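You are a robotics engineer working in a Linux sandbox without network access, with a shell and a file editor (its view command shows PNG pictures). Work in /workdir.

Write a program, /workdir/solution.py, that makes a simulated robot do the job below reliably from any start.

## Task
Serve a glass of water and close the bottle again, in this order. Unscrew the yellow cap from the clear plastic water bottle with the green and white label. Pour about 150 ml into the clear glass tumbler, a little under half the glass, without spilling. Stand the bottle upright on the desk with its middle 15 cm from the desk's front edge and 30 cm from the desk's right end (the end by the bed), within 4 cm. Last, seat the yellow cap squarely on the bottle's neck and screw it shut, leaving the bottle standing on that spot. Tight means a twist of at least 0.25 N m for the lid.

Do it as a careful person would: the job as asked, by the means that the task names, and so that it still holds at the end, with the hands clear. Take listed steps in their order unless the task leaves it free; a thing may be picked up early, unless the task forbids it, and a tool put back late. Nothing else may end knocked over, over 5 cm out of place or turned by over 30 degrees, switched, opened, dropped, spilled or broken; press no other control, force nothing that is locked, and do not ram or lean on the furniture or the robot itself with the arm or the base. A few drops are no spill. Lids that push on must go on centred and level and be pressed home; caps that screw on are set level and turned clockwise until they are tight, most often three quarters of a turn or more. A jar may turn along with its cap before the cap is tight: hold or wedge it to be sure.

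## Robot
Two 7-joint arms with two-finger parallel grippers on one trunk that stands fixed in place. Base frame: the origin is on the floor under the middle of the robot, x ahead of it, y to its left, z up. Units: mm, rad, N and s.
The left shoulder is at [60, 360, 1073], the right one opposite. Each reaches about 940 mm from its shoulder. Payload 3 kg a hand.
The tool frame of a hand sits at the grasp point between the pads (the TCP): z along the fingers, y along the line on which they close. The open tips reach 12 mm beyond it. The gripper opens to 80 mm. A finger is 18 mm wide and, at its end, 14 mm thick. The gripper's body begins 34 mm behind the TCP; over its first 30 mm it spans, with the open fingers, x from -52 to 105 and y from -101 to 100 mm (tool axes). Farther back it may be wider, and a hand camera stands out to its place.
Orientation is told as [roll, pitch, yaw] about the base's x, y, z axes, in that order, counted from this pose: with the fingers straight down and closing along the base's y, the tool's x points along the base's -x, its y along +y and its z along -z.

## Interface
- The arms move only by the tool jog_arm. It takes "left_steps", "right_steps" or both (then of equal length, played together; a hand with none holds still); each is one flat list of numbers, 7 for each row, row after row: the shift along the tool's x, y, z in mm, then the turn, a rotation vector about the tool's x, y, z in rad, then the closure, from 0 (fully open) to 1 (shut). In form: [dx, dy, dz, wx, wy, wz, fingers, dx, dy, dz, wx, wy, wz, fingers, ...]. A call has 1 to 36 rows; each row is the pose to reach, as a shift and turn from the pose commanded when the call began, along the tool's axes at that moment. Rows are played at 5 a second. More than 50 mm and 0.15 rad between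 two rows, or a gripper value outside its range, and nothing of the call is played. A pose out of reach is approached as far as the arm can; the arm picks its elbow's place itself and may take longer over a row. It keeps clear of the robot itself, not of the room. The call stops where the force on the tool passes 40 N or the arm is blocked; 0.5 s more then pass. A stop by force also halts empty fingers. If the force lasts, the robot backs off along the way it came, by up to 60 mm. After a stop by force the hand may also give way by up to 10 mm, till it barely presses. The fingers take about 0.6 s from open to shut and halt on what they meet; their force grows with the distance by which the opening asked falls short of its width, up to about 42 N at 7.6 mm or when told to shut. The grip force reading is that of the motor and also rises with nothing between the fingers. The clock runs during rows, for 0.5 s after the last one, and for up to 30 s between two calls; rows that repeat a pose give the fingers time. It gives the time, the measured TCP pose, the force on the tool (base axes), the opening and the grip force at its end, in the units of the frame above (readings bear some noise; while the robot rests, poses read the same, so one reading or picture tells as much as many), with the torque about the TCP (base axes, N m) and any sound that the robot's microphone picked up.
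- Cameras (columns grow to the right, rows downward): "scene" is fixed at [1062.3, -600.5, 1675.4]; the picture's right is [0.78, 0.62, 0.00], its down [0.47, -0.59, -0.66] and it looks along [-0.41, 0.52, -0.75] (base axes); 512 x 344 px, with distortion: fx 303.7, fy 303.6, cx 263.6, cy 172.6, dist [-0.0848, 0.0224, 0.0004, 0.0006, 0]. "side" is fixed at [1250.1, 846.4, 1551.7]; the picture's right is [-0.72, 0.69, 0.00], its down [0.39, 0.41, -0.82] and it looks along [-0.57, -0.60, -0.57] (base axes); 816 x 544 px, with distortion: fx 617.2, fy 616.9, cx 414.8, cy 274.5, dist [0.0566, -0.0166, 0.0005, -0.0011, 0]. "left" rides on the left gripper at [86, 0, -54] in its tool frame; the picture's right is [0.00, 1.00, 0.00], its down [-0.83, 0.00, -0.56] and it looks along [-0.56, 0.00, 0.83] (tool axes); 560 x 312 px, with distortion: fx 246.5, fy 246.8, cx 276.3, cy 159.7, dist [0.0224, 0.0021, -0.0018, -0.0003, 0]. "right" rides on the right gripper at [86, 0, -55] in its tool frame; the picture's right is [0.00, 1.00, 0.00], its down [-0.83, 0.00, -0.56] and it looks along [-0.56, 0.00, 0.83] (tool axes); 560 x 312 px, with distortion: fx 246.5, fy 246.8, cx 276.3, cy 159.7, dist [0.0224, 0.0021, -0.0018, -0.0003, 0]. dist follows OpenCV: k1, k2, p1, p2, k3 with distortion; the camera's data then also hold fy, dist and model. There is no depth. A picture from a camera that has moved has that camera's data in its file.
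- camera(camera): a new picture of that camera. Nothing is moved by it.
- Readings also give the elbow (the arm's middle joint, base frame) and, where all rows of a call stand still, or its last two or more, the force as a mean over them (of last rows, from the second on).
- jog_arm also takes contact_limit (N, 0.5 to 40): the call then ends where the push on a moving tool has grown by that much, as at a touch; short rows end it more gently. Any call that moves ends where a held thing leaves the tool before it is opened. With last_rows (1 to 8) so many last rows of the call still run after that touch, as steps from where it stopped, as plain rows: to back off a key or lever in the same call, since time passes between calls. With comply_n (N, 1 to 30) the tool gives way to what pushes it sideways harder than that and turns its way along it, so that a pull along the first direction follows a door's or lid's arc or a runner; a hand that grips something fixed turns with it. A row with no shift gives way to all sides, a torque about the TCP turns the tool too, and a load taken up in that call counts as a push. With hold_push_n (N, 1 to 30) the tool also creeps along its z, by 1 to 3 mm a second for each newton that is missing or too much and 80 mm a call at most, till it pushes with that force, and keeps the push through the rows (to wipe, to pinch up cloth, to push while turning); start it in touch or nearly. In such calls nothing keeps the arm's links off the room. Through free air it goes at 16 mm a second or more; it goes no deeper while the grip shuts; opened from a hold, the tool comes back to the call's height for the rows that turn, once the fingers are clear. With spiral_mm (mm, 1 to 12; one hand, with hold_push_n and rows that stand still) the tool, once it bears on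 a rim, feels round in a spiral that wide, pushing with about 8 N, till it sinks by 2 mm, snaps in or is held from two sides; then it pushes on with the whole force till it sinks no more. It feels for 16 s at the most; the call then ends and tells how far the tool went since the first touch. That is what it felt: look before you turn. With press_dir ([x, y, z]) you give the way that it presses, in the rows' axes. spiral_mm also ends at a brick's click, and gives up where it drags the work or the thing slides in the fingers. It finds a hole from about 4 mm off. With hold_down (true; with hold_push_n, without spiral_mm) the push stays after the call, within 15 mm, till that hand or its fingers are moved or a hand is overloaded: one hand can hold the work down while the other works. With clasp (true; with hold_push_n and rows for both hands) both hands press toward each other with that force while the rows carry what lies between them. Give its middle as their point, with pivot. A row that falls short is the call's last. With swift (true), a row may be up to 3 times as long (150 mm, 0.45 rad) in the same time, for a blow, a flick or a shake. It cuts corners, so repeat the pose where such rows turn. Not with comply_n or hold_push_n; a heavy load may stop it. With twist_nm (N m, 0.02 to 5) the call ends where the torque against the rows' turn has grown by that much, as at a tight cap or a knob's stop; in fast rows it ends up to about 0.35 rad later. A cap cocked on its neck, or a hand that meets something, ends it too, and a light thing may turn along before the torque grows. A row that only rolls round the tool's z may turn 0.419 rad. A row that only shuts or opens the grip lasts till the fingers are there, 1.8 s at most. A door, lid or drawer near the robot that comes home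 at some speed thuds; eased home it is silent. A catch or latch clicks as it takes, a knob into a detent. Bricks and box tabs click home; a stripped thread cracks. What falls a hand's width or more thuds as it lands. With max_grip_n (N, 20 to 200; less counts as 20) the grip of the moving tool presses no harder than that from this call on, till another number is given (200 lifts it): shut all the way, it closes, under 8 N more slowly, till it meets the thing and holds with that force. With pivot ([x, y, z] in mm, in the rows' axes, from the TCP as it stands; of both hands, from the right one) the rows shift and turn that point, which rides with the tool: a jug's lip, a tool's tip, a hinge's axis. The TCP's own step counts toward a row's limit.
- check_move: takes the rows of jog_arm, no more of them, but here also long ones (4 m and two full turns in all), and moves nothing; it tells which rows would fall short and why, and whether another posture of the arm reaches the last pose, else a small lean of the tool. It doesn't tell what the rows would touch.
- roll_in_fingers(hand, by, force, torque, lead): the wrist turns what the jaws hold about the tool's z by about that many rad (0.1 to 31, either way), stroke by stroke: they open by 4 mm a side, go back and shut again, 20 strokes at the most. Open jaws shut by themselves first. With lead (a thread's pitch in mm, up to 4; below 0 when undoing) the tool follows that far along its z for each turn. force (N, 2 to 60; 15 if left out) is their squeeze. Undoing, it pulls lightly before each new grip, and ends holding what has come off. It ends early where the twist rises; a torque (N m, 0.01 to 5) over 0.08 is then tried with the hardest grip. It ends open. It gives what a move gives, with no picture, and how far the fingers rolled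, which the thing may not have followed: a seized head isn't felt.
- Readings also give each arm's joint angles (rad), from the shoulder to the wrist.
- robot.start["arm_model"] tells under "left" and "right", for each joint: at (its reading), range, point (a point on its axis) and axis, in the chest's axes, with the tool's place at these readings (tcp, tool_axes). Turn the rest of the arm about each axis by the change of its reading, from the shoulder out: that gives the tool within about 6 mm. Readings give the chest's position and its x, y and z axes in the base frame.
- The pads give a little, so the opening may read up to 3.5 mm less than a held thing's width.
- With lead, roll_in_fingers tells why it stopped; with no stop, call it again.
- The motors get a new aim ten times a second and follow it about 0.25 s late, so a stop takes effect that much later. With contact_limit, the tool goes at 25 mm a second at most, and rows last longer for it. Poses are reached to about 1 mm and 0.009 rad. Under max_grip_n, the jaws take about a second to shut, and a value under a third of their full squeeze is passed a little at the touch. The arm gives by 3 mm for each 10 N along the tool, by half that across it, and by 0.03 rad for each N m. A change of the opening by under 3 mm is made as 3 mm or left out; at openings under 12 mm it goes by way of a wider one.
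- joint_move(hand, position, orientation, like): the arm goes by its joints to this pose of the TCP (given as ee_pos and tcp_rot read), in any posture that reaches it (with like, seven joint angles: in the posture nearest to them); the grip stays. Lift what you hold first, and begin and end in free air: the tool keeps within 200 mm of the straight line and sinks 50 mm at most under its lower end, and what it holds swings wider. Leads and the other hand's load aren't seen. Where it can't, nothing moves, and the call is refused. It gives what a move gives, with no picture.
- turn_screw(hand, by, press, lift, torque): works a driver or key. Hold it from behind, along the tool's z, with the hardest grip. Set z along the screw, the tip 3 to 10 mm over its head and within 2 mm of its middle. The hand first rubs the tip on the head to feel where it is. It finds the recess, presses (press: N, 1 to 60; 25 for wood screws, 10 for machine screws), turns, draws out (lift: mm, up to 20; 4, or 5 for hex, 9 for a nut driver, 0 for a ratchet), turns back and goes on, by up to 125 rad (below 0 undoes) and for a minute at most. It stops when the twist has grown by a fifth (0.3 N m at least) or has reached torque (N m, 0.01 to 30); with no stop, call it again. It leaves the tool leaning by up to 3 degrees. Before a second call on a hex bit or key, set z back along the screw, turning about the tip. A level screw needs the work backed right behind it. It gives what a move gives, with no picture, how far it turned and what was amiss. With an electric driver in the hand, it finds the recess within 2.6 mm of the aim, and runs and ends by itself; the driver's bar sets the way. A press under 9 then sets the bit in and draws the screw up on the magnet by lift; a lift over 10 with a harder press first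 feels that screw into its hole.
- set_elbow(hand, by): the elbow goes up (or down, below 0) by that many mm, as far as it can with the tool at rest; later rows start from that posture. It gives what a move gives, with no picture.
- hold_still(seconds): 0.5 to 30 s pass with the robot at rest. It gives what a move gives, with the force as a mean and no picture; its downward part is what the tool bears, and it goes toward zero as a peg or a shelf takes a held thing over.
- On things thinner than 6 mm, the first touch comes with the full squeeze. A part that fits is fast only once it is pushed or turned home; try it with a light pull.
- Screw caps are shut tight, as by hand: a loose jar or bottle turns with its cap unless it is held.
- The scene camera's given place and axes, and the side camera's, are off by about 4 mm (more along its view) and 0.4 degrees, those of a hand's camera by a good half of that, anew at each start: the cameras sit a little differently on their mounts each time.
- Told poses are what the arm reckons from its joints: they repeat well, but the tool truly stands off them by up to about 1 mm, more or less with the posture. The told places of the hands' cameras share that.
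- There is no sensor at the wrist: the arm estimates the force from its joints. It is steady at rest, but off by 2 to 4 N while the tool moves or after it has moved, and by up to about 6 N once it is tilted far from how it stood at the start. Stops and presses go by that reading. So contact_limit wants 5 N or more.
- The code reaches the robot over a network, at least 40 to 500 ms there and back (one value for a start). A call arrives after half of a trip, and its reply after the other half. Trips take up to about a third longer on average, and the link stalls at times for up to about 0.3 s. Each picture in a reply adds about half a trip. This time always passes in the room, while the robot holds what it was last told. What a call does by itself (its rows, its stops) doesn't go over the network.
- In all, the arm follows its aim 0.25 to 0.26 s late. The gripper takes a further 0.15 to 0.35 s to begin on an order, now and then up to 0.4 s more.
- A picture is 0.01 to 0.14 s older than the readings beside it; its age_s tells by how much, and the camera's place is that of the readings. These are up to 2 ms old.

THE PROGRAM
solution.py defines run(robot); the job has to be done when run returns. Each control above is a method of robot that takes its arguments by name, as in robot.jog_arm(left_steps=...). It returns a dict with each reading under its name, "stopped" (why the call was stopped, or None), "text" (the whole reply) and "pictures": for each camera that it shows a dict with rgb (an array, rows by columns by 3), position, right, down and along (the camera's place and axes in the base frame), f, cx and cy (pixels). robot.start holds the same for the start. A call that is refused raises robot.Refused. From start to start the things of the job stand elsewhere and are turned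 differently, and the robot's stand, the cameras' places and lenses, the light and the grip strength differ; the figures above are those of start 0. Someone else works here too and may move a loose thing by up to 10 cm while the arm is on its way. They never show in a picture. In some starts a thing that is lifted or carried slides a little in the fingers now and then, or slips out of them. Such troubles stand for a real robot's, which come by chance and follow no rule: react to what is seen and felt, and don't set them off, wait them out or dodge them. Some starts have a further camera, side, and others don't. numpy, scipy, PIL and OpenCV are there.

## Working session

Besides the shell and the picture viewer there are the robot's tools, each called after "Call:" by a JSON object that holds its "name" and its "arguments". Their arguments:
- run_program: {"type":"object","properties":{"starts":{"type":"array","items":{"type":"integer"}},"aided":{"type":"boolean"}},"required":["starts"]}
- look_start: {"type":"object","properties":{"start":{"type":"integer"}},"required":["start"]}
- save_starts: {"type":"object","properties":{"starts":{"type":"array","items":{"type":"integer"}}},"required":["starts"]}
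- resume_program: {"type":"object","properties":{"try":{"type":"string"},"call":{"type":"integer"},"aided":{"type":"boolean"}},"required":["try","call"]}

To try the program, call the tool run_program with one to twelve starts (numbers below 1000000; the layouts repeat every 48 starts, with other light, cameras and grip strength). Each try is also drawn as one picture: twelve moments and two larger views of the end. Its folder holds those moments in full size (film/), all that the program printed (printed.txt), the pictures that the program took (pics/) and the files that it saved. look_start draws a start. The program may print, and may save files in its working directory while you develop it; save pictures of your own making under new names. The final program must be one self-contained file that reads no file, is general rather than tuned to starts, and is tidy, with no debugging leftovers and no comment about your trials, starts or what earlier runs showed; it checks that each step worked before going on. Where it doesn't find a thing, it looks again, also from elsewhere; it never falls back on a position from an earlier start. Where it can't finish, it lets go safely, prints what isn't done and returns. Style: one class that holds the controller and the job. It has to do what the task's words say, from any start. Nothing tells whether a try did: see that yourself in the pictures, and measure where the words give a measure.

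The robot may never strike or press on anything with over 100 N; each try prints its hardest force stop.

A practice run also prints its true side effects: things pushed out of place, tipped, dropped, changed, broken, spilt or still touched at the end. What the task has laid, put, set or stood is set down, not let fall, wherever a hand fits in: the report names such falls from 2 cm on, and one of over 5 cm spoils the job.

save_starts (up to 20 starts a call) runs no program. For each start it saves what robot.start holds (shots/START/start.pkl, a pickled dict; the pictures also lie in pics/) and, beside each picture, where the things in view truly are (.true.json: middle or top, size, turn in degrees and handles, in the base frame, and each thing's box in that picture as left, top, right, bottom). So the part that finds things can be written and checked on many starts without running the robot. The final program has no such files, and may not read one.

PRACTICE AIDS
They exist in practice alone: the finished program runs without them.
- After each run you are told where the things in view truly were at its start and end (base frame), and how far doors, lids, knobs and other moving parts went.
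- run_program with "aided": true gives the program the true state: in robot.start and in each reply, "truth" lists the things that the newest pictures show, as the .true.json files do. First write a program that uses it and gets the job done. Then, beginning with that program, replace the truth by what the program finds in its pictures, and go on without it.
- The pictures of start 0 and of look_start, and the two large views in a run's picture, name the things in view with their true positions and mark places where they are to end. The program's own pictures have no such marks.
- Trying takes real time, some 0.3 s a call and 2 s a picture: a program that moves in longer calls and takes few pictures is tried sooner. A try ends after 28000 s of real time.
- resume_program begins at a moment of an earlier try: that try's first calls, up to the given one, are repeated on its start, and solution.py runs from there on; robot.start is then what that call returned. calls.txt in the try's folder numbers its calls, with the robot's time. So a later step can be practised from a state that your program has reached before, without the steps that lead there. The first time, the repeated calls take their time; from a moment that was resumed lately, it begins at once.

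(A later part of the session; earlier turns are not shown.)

```bash
cd /workdir && cat src/d_plan.py
```

```text
    # ---------------------------------------------------------------- planning the left arm

    def heading_at(self, place, skew):
        """The heading that lies so far to the left of the line from the left shoulder to this place."""
        return self.bearing(place - self.shoulder[LEFT][:2]) + skew

    def arm_side(self):
        return np.sign(self.joints(LEFT)[4])

    def posture_on_arrival(self, joints, places, headings, lift=LOW_LIFT):
        """The left arm's postures after it has carried the bottle to each of these places and headings."""
        frames, _, _, tool = self.links(LEFT, joints)
        start, axes = self.held_bottle(tool, frames[6])
        skew = self.wrap(self.bearing(axes[:, 0]) - self.heading_at(start[:2], 0))
        share = np.linspace(0, 1, 9)[1:]
        route = start[:2] + share[:, None] * (places[:, None] - start[:2])
        skews = skew + share * (self.wrap(headings - self.heading_at(places, 0))[:, None] - skew)
        return self.follow(LEFT, joints, *self.upright_pose(route, self.heading_at(route, skews), lift))[0][:, -1]

    def approach_poses(self, place, heading):
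        """The way to the standing bottle: high up behind it, down to its height, and at it."""
        at_bottle, axes = self.upright_pose(place, heading)
        behind = at_bottle - np.append(115 * self.way(heading), -10)
        return [(behind - np.append(90 * self.way(heading), -225), axes), (behind, axes), (at_bottle, axes)]

    def plan_grasp(self, side):
        """The best heading for taking the bottle: (room, heading, first posture, last posture)."""
        skews = np.radians(np.arange(14, 76, 6))
        headings = self.heading_at(self.bottle, -side * skews)
        ways = [self.approach_poses(self.bottle, heading) for heading in headings]
        postures = np.array([self.side_posture(side, *way[1]) for way in ways])
        rises = [self.line(way[1], way[0], 5) for way in ways]
        postures = self.follow(LEFT, postures, *map(np.array, zip(*rises)))[0][:, -1]
        room, along = self.rate(LEFT, postures, *map(np.array, zip(*[self.chain(way, 6) for way in ways])))
        best = np.argmax(np.minimum(room, 22) - 8 * np.abs(skews - 0.6))
        return room[best], headings[best], postures[best], along[best, -1]

    def plan_stand(self, joints, places, costs):
        """The best of these places, and a heading, for standing the bottle: (room, place, heading, posture)."""
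        skews = -np.sign(joints[4]) * np.radians(np.arange(12, 60, 5))
        index = np.repeat(np.arange(len(places)), len(skews))
        skews, places, costs = np.tile(skews, len(places)), places[index], costs[index]
        headings = self.heading_at(places, skews)
        postures = self.posture_on_arrival(joints, places, headings)
        lifts = np.array([LOW_LIFT, LOW_LIFT / 2, 0.0, 0.0])
        poses = self.upright_pose(places[:, None], np.repeat(headings[:, None], len(lifts), 1), lifts)
        room, along = self.rate(LEFT, postures, *poses, loaded=True)
        best = np.argmax(np.minimum(room, 10) * 3 + np.minimum(room, 22) * 0.5 - costs - 4 * np.abs(np.abs(skews) - 0.5))
        return room[best], places[best], headings[best], along[best, -1]

    def cap_in_reach(self, places, spare=0.0):
        return np.linalg.norm(places - self.shoulder[RIGHT][:2], axis=-1) < 776 - spare

    def plan_free_spot(self, suits):
        """A free place near the bottle's own that suits, and a heading: (room, place, heading, posture)."""
        grid = np.array(list(itertools.product(np.arange(55, FREE_DEPTH - 40, 25), np.arange(290, 1000, 25))))
        places = np.vstack([self.bottle, self.corner + grid])
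        places = places[suits(places) & (np.linalg.norm(places - self.glass, axis=1) > 115)]
        if not len(places):
            raise RuntimeError("there is no free place for the bottle")
        return self.plan_stand(self.joints(LEFT), places, np.linalg.norm(places - self.bottle, axis=1) / 40)

    def plan_final_spot(self, joints):
        """The place nearest to the one asked for where both hands reach the bottle, clear of the glass."""
        rings = [radius * self.way(np.arange(count) * 2 * np.pi / count)
                 for radius, count in ((0, 1), (9, 8), (17, 12), (25, 16), (SPOT_LEEWAY, 20))]
        offsets = np.concatenate(rings)
        offsets = offsets[self.cap_in_reach(self.corner + SPOT_FROM_CORNER + offsets)]
        if not len(offsets):
            raise RuntimeError("the right hand cannot reach the bottle's spot")
        return self.plan_stand(joints, self.corner + SPOT_FROM_CORNER + offsets, (offsets ** 2).sum(1) / 90)

    def pour_poses(self, plan, tilts):
        """The left tool's poses, and the lip's heights, as the bottle tips to its left towards the glass.

        The plan holds the hand's heading, the way of the tip from that heading, and how far the lip keeps
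        to the hand's side of the glass's middle.
        """
        heading, veer, aside = plan
        grid = np.radians(np.arange(0, 101, 2))
        tips = self.turn(2, heading + veer) @ self.turn(1, grid) @ self.turn(2, -veer)
        lip = np.append(MOUTH_RADIUS * self.way(veer), BOTTLE_HEIGHT)
        back = np.interp(np.degrees(grid), [0, 24, 52], [102, 72, 12])
        over_desk = np.arccos(np.clip((self.glass[0] - self.corner[0] - 52 - aside) / back[0], -1, 1))
        first = heading + veer if abs(heading + veer) > over_desk else over_desk
        towards = np.interp(np.degrees(grid), [0, 44], [first, heading + veer])
        lips = self.glass - back[:, None] * self.way(towards) + aside * self.way(towards + np.pi / 2)
        feet = self.at_height(lips, 0) - tips @ lip
        balls = np.concatenate([self.placed(BOTTLE_BALLS, feet, tips),
                                self.placed(HAND_BALLS, *self.hold_pose(feet, tips))], 1)
        beside = np.maximum(np.linalg.norm(balls[..., :2] - self.glass, axis=-1) - GLASS_RIM - 1, 0)
        reach = (balls[..., 3] + 11) ** 2 - beside ** 2
        over_glass = np.where(reach > 0, DESK_Z + GLASS_HEIGHT + np.sqrt(np.abs(reach)), 0)
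        heights = (np.maximum(over_glass, self.floor_under(balls) + balls[..., 3] + 16) - balls[..., 2]).max(1)
        heights = np.maximum(heights, GLASS_HEIGHT + 20)
        heights[0] = max(heights[0], BOTTLE_HEIGHT + LOW_LIFT)
        heights = (heights[None] - 110 * np.abs(grid[:, None] - grid[None])).max(1)
        feet[:, 2] += heights
        feet = np.stack([np.interp(tilts, grid, column) for column in feet.T], -1)
        tips = self.turn(2, heading + veer) @ self.turn(1, tilts) @ self.turn(2, -veer)
        return (*self.hold_pose(feet, tips), np.interp(tilts, grid, heights))

    def plan_pour(self, joints):
        """The best way to tip the bottle over the glass: (room, plan, postures)."""
        skews = -np.sign(joints[4]) * np.radians(np.arange(5, 80, 7))
        plans = np.array([(self.heading_at(self.glass, skew), veer, aside) for skew in skews
                          for veer in np.radians([70, 80, 90]) for aside in (0, 7, 14)])
        tilts = np.radians(np.arange(0, 97, 6))
        positions, axes, heights = map(np.array, zip(*[self.pour_poses(plan, tilts) for plan in plans]))
        feet = self.held_bottle(positions[:, 0], axes[:, 0])[0]
        postures = self.posture_on_arrival(joints, feet[:, :2], plans[:, 0])
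        room, along = self.rate(LEFT, postures, positions, axes, loaded=True)
        fall = heights[:, tilts > 1.25].mean(1) - GLASS_HEIGHT
        costs = fall / 8 + plans[:, 2] / 4 + 10 * np.abs(plans[:, 1] - np.radians(80)) + heights[:, 0] / 3
        best = np.argmax(3 * np.minimum(room, 10) - costs)
        return room[best], plans[best], along[best]

    def plan_route(self, place, heading):
        """The held bottle's way to a place, low and round the glass if it can: (positions, axes, postures)."""
        start = self.held_bottle(*self.pose(LEFT))[0]
        skew = self.wrap(self.heading - self.heading_at(start[:2], 0))
        end_skew = self.wrap(heading - self.heading_at(place, 0))
        ring = np.concatenate([self.glass + radius * self.way(np.arange(12) * np.pi / 6) for radius in (108, 150)])
        ring = ring[ring[:, 0] < self.corner[0] + FREE_DEPTH - 25]
        detours = [[]] + [[a] for a in ring] + [[a, b] for a in ring for b in ring if 40 < np.linalg.norm(a - b) < 160]
        routes, lengths = map(np.array, zip(*[self.polyline([start[:2], *detour, place], 25)
                                              for detour in detours + [[]]]))
        lifts = np.append(np.full(len(detours), LOW_LIFT), HIGH_LIFT)
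        headings = self.heading_at(routes, np.linspace(skew, end_skew, 25))
        positions, axes = self.upright_pose(routes, headings, lifts[:, None])
        room, postures = self.rate(LEFT, self.joints(LEFT), positions, axes, loaded=True)
        off_desk = np.maximum(self.corner[0] + 35 - routes[..., 0], 0).max(1)
        best = np.argmax(3 * np.minimum(room, 10) + 0.5 * np.minimum(room, 22) - lengths / 60 - lifts / 3 - off_desk / 2)
        if room[best] < 0:
            raise RuntimeError("there is no way to carry the bottle past the glass")
        return positions[best], axes[best], postures[best]

    def plan_retreat(self):
        """The open left hand's way back and up, away from the standing bottle."""
        position, axes = self.pose(LEFT)
        back = np.append(-self.way(self.bearing(axes[:, 2])), 0)
        ways = [[(position + first * back + rise * UP, axes), (position + second * back + 130 * UP, axes),
                 (position + last * back + 230 * UP, axes)]
                for first, rise in ((15, 0), (30, 10), (60, 10)) for second in (60, 100) for last in (110, 180)]
        paths = [self.chain([(position, axes), *way], 5) for way in ways]
        room = self.rate(LEFT, self.joints(LEFT), *map(np.array, zip(*paths)),
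                         avoid=self.arm_balls(RIGHT, self.joints(RIGHT)))[0]
        return ways[np.argmax(np.minimum(room, 14) + 0.05 * np.arange(len(ways)))]

    def choose_side(self):
        """The side to which the left wrist is best bent for the whole job."""
        scores = {}
        for side in (1, -1):
            room, _, _, posture = self.plan_grasp(side)
            later = self.plan_pour(posture)[0], self.plan_final_spot(posture)[0]
            scores[side] = 100 * min(room, 4) + sum(min(value, 10) for value in (room, *later)) + side
        return max(scores, key=scores.get)

    # ---------------------------------------------------------------- planning the right arm

    def left_side_balls(self, postures=None):
        """What the right arm keeps clear of: the left arm in these postures, and the bottle."""
        postures = np.atleast_2d(self.joints(LEFT) if postures is None else postures)
        balls = [self.arm_balls(LEFT, postures).reshape(-1, 4)]
        if self.holding:
            frames, _, _, tool = self.links(LEFT, postures)
            balls.append(self.placed(BOTTLE_BALLS, *self.held_bottle(tool, frames[6])).reshape(-1, 4))
        elif self.bottle is not None:
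            balls.append(self.placed(BOTTLE_BALLS, self.at_height(self.bottle, 0), np.eye(3)))
        return np.concatenate(balls)

    def right_attitude(self):
        """The right tool's yaw, counted as its wrist is wound, and its lean."""
        position, axes = self.pose(RIGHT)
        wound = self.bearing(position - self.shoulder[RIGHT]) - self.joints(RIGHT)[6]
        yaw = wound + self.wrap(self.bearing(axes[:, 1]) - np.pi / 2 - wound)
        return yaw, np.arctan2(axes[:2, 2] @ self.way(yaw), -axes[2, 2])

    def cap_yaws(self):
        """Yaws at which the right camera sees the neck past the left hand and the wrist can turn both ways."""
        middle = self.bearing(self.bottle - self.shoulder[RIGHT][:2]) + 0.4
        yaws = middle + self.wrap(self.heading + np.radians([90, -90, 120, -120, 60, -60]) - middle)
        return yaws[np.argsort(np.abs(yaws - middle) + [0, 0, 0.8, 0.8, 1.0, 1.0])]

    @staticmethod
    def pinch_height(lean):
        """The tool's height at which its finger tips just clear the desk."""
        return 12 * np.cos(lean) + 9 * abs(np.sin(lean)) + 1.5

    def right_turns(self, yaw, lean, shares):
        """The right tool's axes at these shares of its way to a yaw and a lean."""
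        own_yaw, own_lean = self.right_attitude()
        return self.from_above(own_yaw + shares * (yaw - own_yaw), own_lean + shares * (lean - own_lean))

    def right_ways(self, goals):
        """For each goal (position, yaw, lean) the right hand's best way there: (room, ways, last postures)."""
        position = self.pose(RIGHT)[0]
        home = self.shoulder[RIGHT] + [470, 60, 90]
        shares = np.array([0.1, 0.5, 0.9, 1.0])
        ways = []
        for goal, yaw, lean in goals:
            level = max(position[2], goal[2], DESK_Z + 290)
            rise, drop = np.append(position[:2], level), np.append(goal[:2], level)
            for corners in (position + shares[:, None] * (goal - position), (rise, (rise + drop) / 2, drop, goal),
                            (rise, home, drop, goal)):
                ways.append(list(zip(corners, self.right_turns(yaw, lean, shares))))
        paths = [self.chain([self.pose(RIGHT), *way], 6) for way in ways]
        room, postures = self.rate(RIGHT, self.joints(RIGHT), *map(np.array, zip(*paths)), avoid=self.left_side_balls())
        best = 3 * np.arange(len(goals)) + np.argmax(np.minimum(room.reshape(-1, 3), 20) - [0, 1, 2], 1)
        return room[best], [ways[i] for i in best], postures[best, -1]

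    def plan_cap_route(self, goal, yaws, lean=0.0):
        """The held cap's way to a point: over the desk, beside the glass, and low but for near the bottle."""
        start = self.pose(RIGHT)[0]
        shares = np.linspace(0, 1, 25)
        vias = [(start[:2] + goal[:2]) / 2] + [np.array([self.corner[0] + depth, y]) for depth in (55, 110, 170, 230)
                                               for y in ((start[1] + goal[1]) / 2, self.glass[1])]
        paths, costs = [], []
        for via, low, (rank, yaw) in itertools.product(vias, (40, 85, 150), enumerate(yaws)):
            route, length = self.polyline([start[:2], via, goal[:2]], len(shares))
            heights = DESK_Z + low + 1.1 * np.maximum(290 - np.linalg.norm(route - self.bottle, axis=1), 0)
            heights = np.minimum(heights, max(start[2], goal[2], DESK_Z + low))
            positions = np.vstack([start, np.column_stack([route, heights]), goal])
            paths.append((positions, self.right_turns(yaw, lean, np.concatenate([[0], shares, [1]]))))
            from_edge = (route - self.corner).min(1)
            from_glass = np.linalg.norm(route - self.glass, axis=1)
            costs.append(length / 40 + low / 15 + rank + np.maximum(80 - from_edge, 0).mean() / 2
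                         + np.maximum(110 - from_glass, 0).mean())
        room = self.rate(RIGHT, self.joints(RIGHT), *map(np.array, zip(*paths)), avoid=self.left_side_balls())[0]
        best = np.argmax(6 * np.minimum(room, 6) + np.minimum(room, 16) - np.array(costs))
        if room[best] < -4:
            raise RuntimeError("there is no way to carry the cap")
        return paths[best]

    def plan_pick(self, leans):
        """The right hand's way to over the cap on the desk, with one of these leans: (way, yaw, lean), or None."""
        yaws = self.cap_yaws()[0] + np.radians([0, 30, -30, 60, -60, 90, -90, 120, -120, 150, -150, 180, -180])
        for lean in leans:
            axes = self.from_above(yaws, lean)
            backs = np.array([LOOK_HEIGHT - CAP_HEIGHT / 2, 18, 3])
            positions = self.at_height(self.cap, self.pinch_height(lean) + 3) - backs[:, None] * axes[:, None, :, 2]
            room, ways, postures = self.right_ways([(position, yaw, lean) for position, yaw in zip(positions[:, 0], yaws)])
            room = np.minimum(room, self.rate(RIGHT, postures, positions, np.repeat(axes[:, None], len(backs), 1),
                                              avoid=self.left_side_balls())[0])
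            best = np.argmax(np.minimum(room, 4) - 0.05 * np.arange(len(yaws)))
            if room[best] > 1:
                return ways[best], yaws[best], lean
        return None

    def plan_flip(self):
        """The right hand's way to over the cap, and the yaw at which it has most room to swing there."""
        yaws = np.radians(np.arange(-135, 226, 15))
        room, ways, postures = self.right_ways([(self.at_height(self.cap, 54), yaw, FLIP_LEANS[0]) for yaw in yaws])
        swing = np.linspace(*FLIP_LEANS, 10)
        axes = self.from_above(yaws[:, None], np.tile(np.append(swing, swing[::-1]), 2))
        positions = np.broadcast_to(self.at_height(self.cap, 30), axes.shape[:-1])
        room = np.minimum(room, self.rate(RIGHT, postures, positions, axes, avoid=self.left_side_balls())[0])
        best = np.argmax(np.minimum(room, 13) - np.abs(yaws - self.right_attitude()[0]) / 2)
        if room[best] < 0:
            raise RuntimeError("there is no room to turn the cap over")
        return ways[best], yaws[best]

    def plan_cap_rest(self):
        """A place for the cap that is well on the desk, and away from the glass, the bottle and its spot."""
        places = self.corner + np.array(list(itertools.product(np.arange(70, 170, 15), np.arange(90, 600, 15))))
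        costs = (np.maximum(190 - np.linalg.norm(places - self.glass, axis=1), 0)
                 + np.maximum(230 - np.linalg.norm(places - self.bottle, axis=1), 0)
                 + np.maximum(places[:, 1] - self.corner[1] - SPOT_FROM_CORNER[1] + 170, 0)
                 + np.maximum(130 - (places - self.corner), 0).sum(1) / 3 + 200 * ~self.cap_in_reach(places, 60))
        return places[np.argmin(costs)]

    def plan_view(self, target, elevation, distance, left_postures=None, unlike=()):
        """A way to a pose from which the right camera sees a point well while the left arm takes these postures."""
        yaws, elevations, distances = np.array(list(itertools.product(
            np.radians(np.arange(-90, 181, 22.5)), elevation + np.array([-0.12, 0, 0.2]),
            distance * np.array([1, 1.3, 1.7, 2.2])))).T
        leans = np.radians(60) - elevations  # keeps the point clear of the fingers in the picture
        axes = self.from_above(yaws, leans)
        cameras = target + distances[:, None] * np.column_stack([-np.cos(elevations)[:, None] * self.way(yaws),
                                                                 np.sin(elevations)])
        positions = cameras - axes @ CAMERA_PLACE
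        obstacles = self.left_side_balls(left_postures)
        sight = self.gap_to_rays(target, cameras, obstacles)
        costs = (12 * distances / distance + 20 * np.abs(elevations - elevation) + np.maximum(42 - sight, 0)
                 + 3 * np.maximum(15 - sight, 0) + np.linalg.norm(positions - self.pose(RIGHT)[0], axis=1) / 150)
        for camera in unlike:
            costs += np.maximum(200 - np.linalg.norm(cameras - camera, axis=1), 0) / 5
        wrists = positions - 207 * axes[..., 2]
        hands = self.placed(HAND_BALLS, positions, axes)
        possible = ((np.linalg.norm(wrists - self.shoulder[RIGHT], axis=1) < 790) & (self.gap_to_desk(hands) > 15)
                    & (self.gap_between(hands, obstacles) > 25))
        chosen = np.flatnonzero(possible)[np.argsort(costs[possible])[:40]]
        if len(chosen):
            room, ways, postures = self.right_ways([(positions[i], yaws[i], leans[i]) for i in chosen])
            room = np.minimum(room, self.gap_to_arm(self.arm_balls(RIGHT, postures), obstacles) - 8)
            best = np.argmax(np.where(room > 4, np.minimum(room, 12) - costs[chosen], -np.inf))
            if room[best] > 4:
                return ways[best]
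        return None
```

```bash
cd /workdir && cat src/e_see.py
```

```text
    # ---------------------------------------------------------------- seeing

    @staticmethod
    def project(picture, points):
        """The pixels (column, row) at which these points appear."""
        offsets = points - picture["position"]
        depth = np.maximum(offsets @ picture["along"], 1.0)
        x, y = np.clip(offsets @ picture["right"] / depth, -3, 3), np.clip(offsets @ picture["down"] / depth, -3, 3)
        k1, k2, p1, p2, k3 = picture.get("dist", np.zeros(5))
        r2 = x * x + y * y
        gain = 1 + r2 * (k1 + r2 * (k2 + r2 * k3))
        x, y = x * gain + 2 * p1 * x * y + p2 * (r2 + 2 * x * x), y * gain + p1 * (r2 + 2 * y * y) + 2 * p2 * x * y
        return np.stack([picture["cx"] + picture["f"] * x, picture["cy"] + picture.get("fy", picture["f"]) * y], -1)

    @staticmethod
    def sample(image, pixels):
        """An image's values at these pixels; 0 outside of it."""
        flat = pixels.reshape(-1, 2).astype(np.float32)
        grid = np.concatenate([flat, np.zeros((-len(flat) % 1024, 2), np.float32)]).reshape(-1, 1024, 2)
        values = cv2.remap(image, grid, None, cv2.INTER_LINEAR, borderMode=cv2.BORDER_CONSTANT)
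        return values.reshape((-1,) + image.shape[2:])[:len(flat)].reshape(pixels.shape[:-1] + image.shape[2:])

    @staticmethod
    def log_colours(picture, blur=0.7, dark=25):
        return np.log(cv2.GaussianBlur(picture["rgb"].astype(np.float32), (0, 0), blur) + dark)

    @staticmethod
    def grid(centre, reach, step):
        spans = [np.arange(-int(r / s), int(r / s) + 1) * s for r, s in np.broadcast(reach, step + 0 * centre)]
        return centre + np.stack(np.meshgrid(*spans, indexing="ij"), -1).reshape(-1, len(centre))

    def search(self, score, candidates, step, peaks=1):
        """Refines the best few of these candidates, which lie a step apart. Returns the winner and its score."""
        values = np.concatenate([score(part) for part in np.array_split(candidates, 1 + len(candidates) // 4000)])
        found = []
        for _ in range(peaks):
            best = candidates[np.argmax(values)]
            values = np.where((np.abs(candidates - best) < 3.5 * step).all(1), -np.inf, values)
            for fine in (step / 2, step / 5, step / 15):
                near = self.grid(best, 2.1 * fine, fine)
                scores = score(near)
                best = near[np.argmax(scores)]
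            found.append((best, scores.max()))
        return max(found, key=lambda result: result[1])

    def across(self, image, curves, offsets):
        """An image's values on curves (pixels), and so many pixels to their outer side. Outside of it: nan."""
        normals = np.gradient(curves, axis=1)[..., ::-1] * [-1, 1]
        normals /= np.maximum(np.linalg.norm(normals, axis=-1, keepdims=True), 1e-6)
        inside = ((curves > 2) & (curves < np.array(image.shape[1::-1]) - 3)).all(-1)
        return [np.where(inside, self.sample(image, curves + np.reshape(offset, (-1, 1, 1)) * normals), np.nan)
                for offset in offsets]

    def arcs(self, picture, places, radius, heights, degrees):
        """Level arcs round these places, as pixels. Their angles count from the side that faces the camera."""
        facing = self.bearing(picture["position"][:2] - places)[:, None]
        return self.project(picture, self.at_height(places[:, None] + radius * self.way(facing + np.radians(degrees)),
                                                    heights))

    def pixels_per_mm(self, picture, places, height):
        return picture["f"] / np.maximum((self.at_height(places, height) - picture["position"]) @ picture["along"], 40)

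    def see_corner(self, picture):
        """The desk's front right corner, where its warm and light colours end, and how clear it is (0 to 1)."""
        red, _, blue = np.moveaxis(self.log_colours(picture, dark=10), -1, 0)
        warm = np.clip((red - blue - np.percentile(red - blue, 15) - 0.12) / 0.15, 0, 1)
        desk = warm * np.clip((red - np.percentile(red[warm > 0.9], 75) + 1.15) / 0.3, 0, 1)
        along = np.arange(15, 200, 8.0)
        edges = np.concatenate([along[:, None] * [1, 0], along[:, None] * [0, 1]])
        inward = np.repeat([[0, 1], [1, 0]], len(along), 0)

        def score(corners):
            return sum(np.sign(depth) * self.sample(desk, self.project(
                picture, self.at_height(corners[:, None] + edges + depth * inward, 0))).mean(1)
                for depth in (-16, -4, 4, 16)) / 2

        return self.search(score, self.grid(np.array([650.0, -480.0]), 220, 6.0), 6.0)

    def see_glass(self, pictures, places):
        """The one of these places (2 mm apart) at which the glass's dark lines show best, and how well (0 to 1)."""
        lines = ((GLASS_RIM, GLASS_HEIGHT, np.linspace(0, 360, 49), 2.4, 0.74),
                 (GLASS_FOOT, 0, np.linspace(-50, 50, 11), 3.4, 0.19),
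                 (WELL_RADII[0] + 1.5, WELL_FLOOR - 1.5, np.linspace(135, 225, 9), 2.4, 0.07))
        results = []
        for picture in pictures:
            red = self.log_colours(picture, 0.3, 15)[..., 0]

            def score(places):
                total = 0
                for radius, height, degrees, width, weight in lines:
                    width = np.hypot(1.5, width * self.pixels_per_mm(picture, places, height))
                    inner, on, outer = self.across(red, self.arcs(picture, places, radius, height, degrees),
                                                   (-width, 0, width))
                    dip = (np.clip(inner - on, -0.15, 0.15) + np.clip(outer - on, -0.15, 0.15)) / 0.3
                    total = total + weight * np.nan_to_num(np.maximum(dip, -0.5)).mean(1)
                return total

            results.append(self.search(score, places, 2.0, peaks=6))
        return max(results, key=lambda result: result[1])

    def yellowness(self, picture, low, high):
        """From 0 to 1 as a pixel's colour goes from low to high on a scale where cloth is 0.1 and the cap 1.2."""
        red, green, blue = np.moveaxis(self.log_colours(picture, dark=6), -1, 0)
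        share = np.minimum((green - blue - 1.5 * (red - green) - low) / (high - low), (red - green - 0.02) / 0.1)
        return cv2.GaussianBlur(np.clip(share, 0, 1), (0, 0), 0.7)

    def fit_round(self, picture, place, radius, heights, degrees, score):
        """Shifts and scales a curve round a place till it scores best. Returns the new place and the score."""
        def scaled(fits):
            curves = self.arcs(picture, fits[:, :2], radius, heights, degrees)
            middles = self.project(picture, self.at_height(fits[:, None, :2], np.mean(heights)))
            return score(middles + (curves - middles) * (1 + fits[:, 2, None, None] / radius))

        step = np.array([0.6, 0.6, 0.3])
        fit, value = self.search(scaled, self.grid(np.append(place, 0), [5, 5, 1.3], step), step)
        return fit[:2], value

    def see_cap(self, picture, places, bottom, top):
        """The one of these places (3 mm apart) where a level cap between these heights shows best, and how well."""
        yellow, colours = self.yellowness(picture, 0.3, 1.0), self.log_colours(picture)
        degrees = np.linspace(-180, 180, 49)
        heights = np.interp(np.abs(degrees), [65, 95], [bottom + 0.3, top - 0.3])

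        def contrast(curves, width):
            inner, outer = self.across(yellow, curves, (-width, width))
            return np.nan_to_num(inner - outer).mean(1)

        def rough(places):
            return contrast(self.arcs(picture, places, CAP_RADIUS, heights, degrees),
                            np.maximum(2.6, 2.2 * self.pixels_per_mm(picture, places, top)))

        def fine(curves):
            sides = [self.across(channel, curves, (-1, 1)) for channel in cv2.split(colours)]
            edges = np.linalg.norm([inner - outer for inner, outer in sides], axis=0)
            return 0.5 * contrast(curves, 1.5) + np.nan_to_num(np.tanh(edges / 0.4)).mean(1)

        place, clearness = self.search(rough, places, 3.0, peaks=4)
        return self.fit_round(picture, place, CAP_RADIUS, heights, degrees, fine)[0], clearness

    def see_hollow(self, picture, place):
        """Whether the cap on the desk lies open side up: then its rim is lighter than what lies just inside it."""
        red = self.log_colours(picture, 0.5, 10)[..., 0]
        rings = np.array([self.sample(red, self.arcs(picture, place[None], CAP_RADIUS - inset, CAP_HEIGHT,
                                                     np.arange(0, 360, 10))) for inset in np.linspace(1.2, 8, 9)])
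        return np.median(rings[:3].max(0) - rings[2:].min(0)) > 0.17

    def see_ring(self, picture, guess):
        """The place of the open bottle's neck, by the near half of its yellow ring, and how well it shows."""
        yellow = self.yellowness(picture, 0.05, 0.8)
        shape = CAP_RADIUS - 0.8, (RING_BOTTOM + RING_TOP) / 2, np.linspace(-100, 100, 41)
        width = 2.6 * self.pixels_per_mm(picture, guess, RING_TOP)

        def ridge(curves):
            inner, on, outer = self.across(yellow, curves, (-width, 0, width))
            return np.nan_to_num(on - np.maximum(inner, outer)).mean(1)

        place = self.search(lambda places: ridge(self.arcs(picture, places, *shape)), self.grid(guess, 16, 1.0), 1.0)[0]
        return self.fit_round(picture, place, *shape, ridge)

    def see_gap(self, picture, place):
        """How much of the bare neck shows above its yellow ring, up to the cap."""
        heights = np.arange(RING_BOTTOM - 9, RING_BOTTOM + 25, 0.25)
        curves = self.arcs(picture, np.tile(place, (len(heights), 1)), CAP_RADIUS - 0.5, heights[:, None],
                           np.linspace(-35, 35, 15))
        yellow = np.median(self.sample(self.yellowness(picture, 0.25, 0.7), curves), 1)
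        ring = np.argmax(yellow[:72] > 0.6)
        return 0.25 * (1 - yellow[ring + 4:ring + 60]).sum() if yellow[ring] > 0.6 else np.inf

    def see_label(self, picture, feet, step):
        """The one of these points at which the bottle's foot is, by its label's green lower edge, and how surely."""
        red, green, blue = np.moveaxis(self.log_colours(picture, dark=10), -1, 0)
        band = np.clip((green - np.maximum(red, blue) - 0.06) / 0.35, 0, 1)

        def score(feet, margin):
            towards = picture["position"][:2] - feet[:, :2]
            visible = np.arccos(LABEL_RADIUS / np.maximum(np.linalg.norm(towards, axis=1), 1.2 * LABEL_RADIUS))

            def greenness(shares, inset, heights):
                around = self.way(self.bearing(towards)[:, None] + visible[:, None] * shares)
                points = self.at_height(feet[:, None, :2] + (LABEL_RADIUS - inset) * around,
                                        feet[:, 2:] - DESK_Z + LABEL_BOTTOM + np.reshape(heights, (-1, 1, 1)))
                return self.sample(band, self.project(picture, points)).max(0).mean(1)

            front, ends, heights = np.linspace(-0.9, 0.9, 21), np.array([-1, 1]), (2, 10, 14)
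            return (greenness(front, 0, margin) - greenness(front, 0, -margin)
                    + greenness(ends, margin, heights) - greenness(ends, -margin, heights)) / 2

        foot, clearness = self.search(lambda feet: score(feet, 1.6), feet, step, peaks=3)
        return self.search(lambda feet: score(feet, 0.7), self.grid(foot, 2.1 * step, step / 4), step / 4)[0], clearness

    def far_wall(self, picture, first):
        """The glass's far wall, unrolled: a row for each of LEVELS, as bright as it would be in the first picture."""
        around = self.way(self.bearing(self.glass - picture["position"][:2]) + np.radians(np.linspace(-50, 50, 41)))
        radii = np.interp(LEVELS, [WELL_FLOOR, GLASS_HEIGHT], WELL_RADII)
        points = self.at_height(self.glass + radii[:, None, None] * around, LEVELS[:, None])
        colours = self.log_colours(picture)
        gain = np.median((colours - self.log_colours(first))[::4, ::4], axis=(0, 1))
        return self.sample(colours, self.project(picture, points)) - gain

    @staticmethod
    def water_level(walls, last_level):
        """How high the water stands: up to there the far wall has changed over these pictures, and above it not."""
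        changed = np.clip((np.linalg.norm(walls[-1] - np.array(walls[:-1]), axis=-1) - 0.04) / 0.08, 0, 1).mean(-1)
        levels = LEVELS[(LEVELS > WELL_FLOOR) & (LEVELS < 70)]
        over, rise = LEVELS[:, None] - levels - 1, levels - max(last_level, WELL_FLOOR)
        wet, dry = (over <= 0) & (over > -4), (over > 0) * np.exp(-over / 8)
        edges = (changed @ (wet / wet.sum(0) - dry / dry.sum(0))).max(0) + 0.14 * (np.abs(rise - 4) < 6)
        return min(levels[np.argmax(edges)], max(last_level, WELL_FLOOR) + 16) if edges.max() > 0.4 else last_level

    @staticmethod
    def volume(level):
        """The millilitres in the glass at this level."""
        low, high = WELL_RADII[0], np.interp(level, [WELL_FLOOR, GLASS_HEIGHT], WELL_RADII)
        return np.pi * max(level - WELL_FLOOR, 0) * (low * low + low * high + high * high) / 3000
```

```bash
cd /workdir && sed -n 1,300p src/f_job.py
```

```text
    # ---------------------------------------------------------------- finding things

    def go_right(self, position, yaws, lean=0.0):
        """Brings the right hand to a place, with the first of these yaws that leaves it room. Tells if it could."""
        room, ways, _ = self.right_ways([(position, yaw, lean) for yaw in yaws])
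        best = np.argmax(np.minimum(room, 10) - 0.1 * np.arange(len(yaws)))
        if room[best] > 0:
            self.travel(RIGHT, *ways[best], speed=240, turn_speed=0.7)
        return room[best] > 0

    def park_right(self):
        if not self.go_right(self.shoulder[RIGHT] + RIGHT_REST, [0.9, 0.0, 1.8], 0.25):
            raise RuntimeError("the right hand finds no free way")

    def raise_left(self):
        self.swing(LEFT, (self.shoulder[LEFT] + LEFT_REST, self.from_above(0)), self.start_joints)

    def go_to_view(self, place, height, elevation, distance, **wishes):
        """Brings the right camera to where it sees a point. Tells if it could."""
        way = self.plan_view(self.at_height(place, height), elevation, distance, **wishes)
        if way is not None:
            self.travel(RIGHT, *way, speed=240, turn_speed=0.7)
        return way is not None

    def look_down(self, hand, view):
        self.travel(hand, (np.array(view[:3], float), self.from_above(view[3])), speed=240, turn_speed=0.7)
        return self.picture(hand)

    def desk_places(self, step):
        return self.grid(self.corner + [155.0, 620.0], [145, 610], step)

    def find_corner(self):
        for view in CORNER_VIEWS:
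            corner, clearness = self.see_corner(self.look_down(RIGHT, view))
            if clearness > 0.7:
                self.corner = corner - EDGE_SHADE
                return
        raise RuntimeError("the desk's corner is not to be seen")

    def find_bottle(self, pictures):
        """Adds pictures from the left hand to these till one of them shows the bottle's cap."""
        for view in DESK_VIEWS[LEFT]:
            pictures.append(self.look_down(LEFT, view))
            place, clearness = max((self.see_cap(picture, self.desk_places(3.0), RING_BOTTOM, CAP_TOP)
                                    for picture in pictures), key=lambda result: result[1])
            if clearness > 0.55:
                self.bottle = place
                self.travel(LEFT, (self.shoulder[LEFT] + LEFT_REST, self.from_above(0)), speed=240)
                return
        raise RuntimeError("the bottle is not to be seen")

    def find_glass(self, pictures=()):
        """Looks at the glass's likeliest place from several sides, till two looks agree. Tells if they did."""
        places = self.desk_places(2.0)
        places = places[np.linalg.norm(places - self.bottle, axis=1) > 60]
        if pictures:
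            self.glass = self.see_glass(pictures, places)[0]
        finds, cameras = [], []
        for elevation, distance in ((0.95, 290), (0.95, 290), (1.1, 290), (0.85, 260), (1.1, 360), (0.95, 290)):
            if not self.go_to_view(self.glass, 50, elevation, distance, unlike=cameras):
                continue
            picture = self.picture(RIGHT)
            cameras.append(picture["position"])
            place, clearness = self.see_glass([picture], self.grid(self.glass, 10, 2.0))
            rival, rival_clearness = self.see_glass([picture], places)
            if rival_clearness > max(clearness + 0.15, 0.55):
                finds, place, clearness = [], rival, rival_clearness
            if clearness > 0.42:
                finds.append((place, clearness))
                self.glass = np.average([find[0] for find in finds], 0, [find[1] ** 2 for find in finds])
            if len(finds) > 1 and sum(find[1] for find in finds) > 1.15:
                return True
        return False

    def survey(self):
        """Finds the desk's corner and the bottle while that is shut, and the glass while that is empty."""
        pictures, further_views = [], list(DESK_VIEWS[RIGHT][1:])
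        if self.heading is not None:
            self.raise_left()
        if self.cap is None:
            pictures.append(self.look_down(RIGHT, DESK_VIEWS[RIGHT][0]))
            self.find_corner()
            self.find_bottle(pictures)
        while not (self.poured or self.find_glass(pictures)):
            if not further_views:
                raise RuntimeError("the glass is not to be seen")
            *position, yaw = further_views.pop(0)
            self.go_right(np.array(position, float), [yaw])
            pictures = [self.picture(RIGHT)]

    def stand_by(self, postures):
        """Takes the right hand out of the way of the left arm in these postures, to where it sees the glass."""
        if not self.go_to_view(self.glass, 50, 0.95, 290, left_postures=postures):
            self.park_right()

    def watch_water(self, postures):
        """Takes the right hand to where it sees the glass from the side while the left arm takes these postures."""
        if not any(self.go_to_view(self.glass, 50, elevation, 240, left_postures=postures) for elevation in (0.45, 0.65)):
            raise RuntimeError("there is no place from which to watch the water")

    def glass_stays(self, take_view, postures):
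        """Takes a view of the empty glass and tells if it stands where it stood. If not, it is sought anew."""
        known = self.glass
        take_view(postures)
        if self.poured:
            return True
        picture = self.picture(RIGHT)
        rim = self.at_height(known + GLASS_RIM * self.way(np.arange(12) * np.pi / 6), GLASS_HEIGHT)
        in_sight = np.mean(self.gap_to_rays(rim, picture["position"], self.left_side_balls()) > 3)
        here, nearby = (self.see_glass([picture], self.grid(known, reach, 2.0))[1] for reach in (6, 110))
        if nearby > max(here + 0.15, 0.55) or (in_sight > 0.55 and here < 0.27 * in_sight):
            if not self.find_glass():
                raise RuntimeError("the glass is no longer to be seen")
            take_view(postures)
        return np.linalg.norm(self.glass - known) < 9

    def sight_bottle(self, reach):
        """Sees from the open left hand where the bottle stands. Tells if it did."""
        step = np.array([2.0, 2.0, 1.5])
        foot, clearness = self.see_label(self.picture(LEFT),
                                         self.grid(self.at_height(self.bottle, 0), [reach, reach, 3], step), step)
        if clearness > 0.55:
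            self.bottle = foot[:2]
        return clearness > 0.55

    def sight_held_bottle(self, guess, reach, step):
        """Where the label shows the foot (ahead, left, up) from where the left hand should hold it, and how well."""
        picture = self.picture(LEFT)
        foot, axes = self.held_bottle(*self.pose(LEFT))
        picture.update({name: picture[name] @ axes for name in ("right", "down", "along")},
                       position=(picture["position"] - foot) @ axes + (DESK_Z - self.slide) * UP)
        foot, clearness = self.see_label(picture, self.grid(guess + DESK_Z * UP, reach, step), step)
        return foot - DESK_Z * UP, clearness

    def sight_cap(self, reach):
        """Looks for the cap on the desk round its last place. Returns the picture if it shows there, else None."""
        picture = self.picture(RIGHT)
        places = self.desk_places(3.0)
        places = np.vstack([self.cap, places[np.linalg.norm(places - self.cap, axis=1) < reach]])
        place, clearness = self.see_cap(picture, places, 0, CAP_HEIGHT)
        if clearness < (0.32 if reach < 50 else 0.45):
            return None
        self.cap = place
        return picture

    def find_cap(self, offsets):
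        """Seeks the cap so far to the left of its last place. Returns which side of it is up, or None."""
        last, cameras = self.cap, []
        for offset in offsets:
            target = np.clip(last + [0, offset], self.corner + 60, self.corner + [FREE_DEPTH - 60, 900])
            if self.go_to_view(target, 0, 1.1, 330, unlike=cameras):
                cameras.append(self.pose(RIGHT)[0] + self.pose(RIGHT)[1] @ CAMERA_PLACE)
                picture = self.sight_cap(600) and self.go_to_view(self.cap, 0, 1.0, 200) and self.sight_cap(20)
                if picture:
                    return "open" if self.see_hollow(picture, self.cap) else "top"
        self.cap = last
        return None

    def sight_shut_cap(self):
        """The place of the cap on the bottle, how well it shows, and its gap to the ring."""
        picture = self.picture(RIGHT)
        place, clearness = self.see_cap(picture, self.grid(self.bottle, 15, 3.0), RING_BOTTOM, CAP_TOP)
        return place, clearness, self.see_gap(picture, place if clearness > 0.3 else self.bottle)

    def centre_over_cap(self):
        """Looks at the cap on the bottle with the hand turned several ways, which tells how its camera is off."""
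        position = self.at_height(self.bottle, (RING_BOTTOM + CAP_TOP) / 2 + LOOK_HEIGHT)
        main_yaw = self.cap_yaws()[0]
        side = 1 if self.right_attitude()[0] > main_yaw else -1
        rows, places = [], []
        for turn in (1.5, 0, -1.5, -0.8, 0.8):
            if self.go_right(position, [main_yaw + side * turn]):
                place, clearness, _ = self.sight_shut_cap()
                if clearness > 0.38:
                    rows.append(np.hstack([np.eye(2), self.pose(RIGHT)[1][:2, :2]]))
                    places.append(place)
            if len(rows) > 1 and np.linalg.cond(np.vstack(rows)) < 3.5:
                fit = np.linalg.lstsq(np.vstack(rows), np.concatenate(places), rcond=None)[0]
                self.mount_error[RIGHT][:2] += fit[2:]
                return fit[:2]
        raise RuntimeError("the cap on the bottle is not to be seen")

    # ---------------------------------------------------------------- handling the bottle

    def take_bottle(self):
        for _ in range(4):
            room, self.heading, first, last = self.plan_grasp(self.choose_side())
            if room < -4:
                raise RuntimeError("the left hand has no room to take the bottle")
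            high, behind, _ = self.approach_poses(self.bottle, self.heading)
            postures = np.array([(self.joints(LEFT) + first) / 2, first, (first + last) / 2, last])
            if not self.glass_stays(self.stand_by, postures):
                continue
            self.swing(LEFT, high, first)
            self.travel(LEFT, behind)
            expected = self.bottle
            seen = self.sight_bottle(120)
            if seen and np.linalg.norm(self.bottle - expected) < 16:
                self.close_in(55)
                return
            self.travel(LEFT, high)
            if not seen:
                self.park_right()
                self.raise_left()
                self.find_bottle([])
        raise RuntimeError("the bottle is not where it was seen")

    def close_in(self, distance):
        """Brings the open left hand round the standing bottle from so far behind it, looking as it nears, and grips."""
        for short, reach in ((distance, 50), (min(distance, 14), 14), (0, 0)):
            position, axes = self.upright_pose(self.bottle, self.heading)
            self.travel(LEFT, (position - np.append(short * self.way(self.heading), 0), axes), speed=60)
            if reach and not (self.sight_bottle(reach) or self.sight_bottle(2 * reach)):
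                raise RuntimeError("the bottle does not stand before the left hand")
        self.grip(LEFT, 1.0, BOTTLE_GRIP_N)
        self.holding = self.holds_bottle()
        if not self.holding:
            raise RuntimeError("the left hand missed the bottle")
        self.first_hold = self.sight_held_bottle(np.array([6.0, 0, 0]), [8, 6, 4], np.full(3, 1.5))[0]

    def check_hold(self):
        """Sees how far the bottle has sunk in the fingers. Tells if it is still held well."""
        foot, clearness = self.sight_held_bottle(self.first_hold, [0, 3, 13], np.array([0.01, 1.5, 1.0]))
        if clearness < 0.4 or not self.holds_bottle():
            return False
        self.slide = max(self.first_hold[2] - foot[2], 0.0)
        if not self.tilt:  # the hanging bottle is in the middle of the fingers, whatever the camera says
            self.mount_error[LEFT][1] += 0.7 * foot[1]
            self.first_hold[1] = 0.3 * foot[1]
        return self.slide < (9 if self.tilt else 4.5)

    def set_down(self):
        """Lowers the upright bottle till it stands."""
        foot, axes = self.held_bottle(*self.pose(LEFT))
        self.bottle, self.heading = foot[:2], self.bearing(axes[:, 0])
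        if foot[2] > DESK_Z + LOW_LIFT + 5:
            self.move(LEFT, self.upright_pose(self.bottle, self.heading, LOW_LIFT), speed=45)
        for _ in range(2):
            self.move(LEFT, self.upright_pose(self.bottle, self.heading, -6), speed=15, contact_limit=5)
            if self.held_bottle(*self.pose(LEFT))[0][2] < DESK_Z + 3:
                break

    def release_bottle(self):
        self.grip(LEFT, 0.0)
        self.holding, self.slide = False, 0.0

    def regrip(self):
        """Stands the bottle where it is, lets it settle by itself, and takes it afresh."""
        self.set_down()
        self.release_bottle()
        position, axes = self.upright_pose(self.bottle, self.heading)
        distances = np.array([55.0, 40, 25, 10, 0])
        backs = np.append(self.way(self.heading), 0) * distances[:, None]
        room = self.rate(LEFT, self.joints(LEFT), np.repeat((position - backs)[:, None], 2, 1),
                         np.broadcast_to(axes, (len(distances), 2, 3, 3)),
                         avoid=self.arm_balls(RIGHT, self.joints(RIGHT)))[0]
        best = np.argmax(np.minimum(room, 6) + distances / 100)
        self.shift(LEFT, -backs[best], speed=45)
        self.close_in(distances[best])

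    def walk(self, positions, axes):
        """Takes the bottle along a path in short steps, feeling after each if the fingers still have it."""
        run = np.append(0, np.cumsum(np.linalg.norm(np.diff(positions, axis=0), axis=1) + 1e-3))
        stops = np.linspace(0, run[-1], 1 + int(np.ceil(run[-1] / CARRY_STEP)))
        poses = zip(np.stack([np.interp(stops, run, column) for column in positions.T], -1),
                    Slerp(run, Rotation.from_matrix(axes))(stops).as_matrix())
        slipped = False
        for pose in poses:
            opening = self.opening(LEFT)
            slipped |= bool(self.move(LEFT, pose, speed=52, turn_speed=0.3)) or self.opening(LEFT) < opening - 3.2
            foot = self.held_bottle(*pose)[0][:2]
            if slipped and foot[0] > self.corner[0] + 25 and np.linalg.norm(foot - self.glass) > 78:
                break
        return not slipped

    def carry(self, place, heading):
        """Carries the bottle to over a place. If it slips on the way, it is stood and taken afresh."""
        for _ in range(6):
            positions, axes, postures = self.plan_route(place, heading)
            if not self.glass_stays(self.stand_by, postures[::3]):
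                return False
            if self.walk(positions, axes) and self.check_hold():
                self.bottle, self.heading = place, heading
                return True
            self.regrip()
        raise RuntimeError("the bottle keeps slipping")

    def bring_to(self, planner):
        """Carries the bottle to the place that a planner picks, and picks anew if the glass was moved meanwhile."""
        for _ in range(3):
            room, place, heading, _ = planner()
            if room < -2:
                raise RuntimeError("there is no room to stand the bottle")
            if self.carry(place, heading):
                return
        raise RuntimeError("the glass keeps being moved")

    def tip(self, tilt, speed, turn_speed):
        """Tips the bottle towards the glass, or back. Returns why it was stopped, or None."""
```

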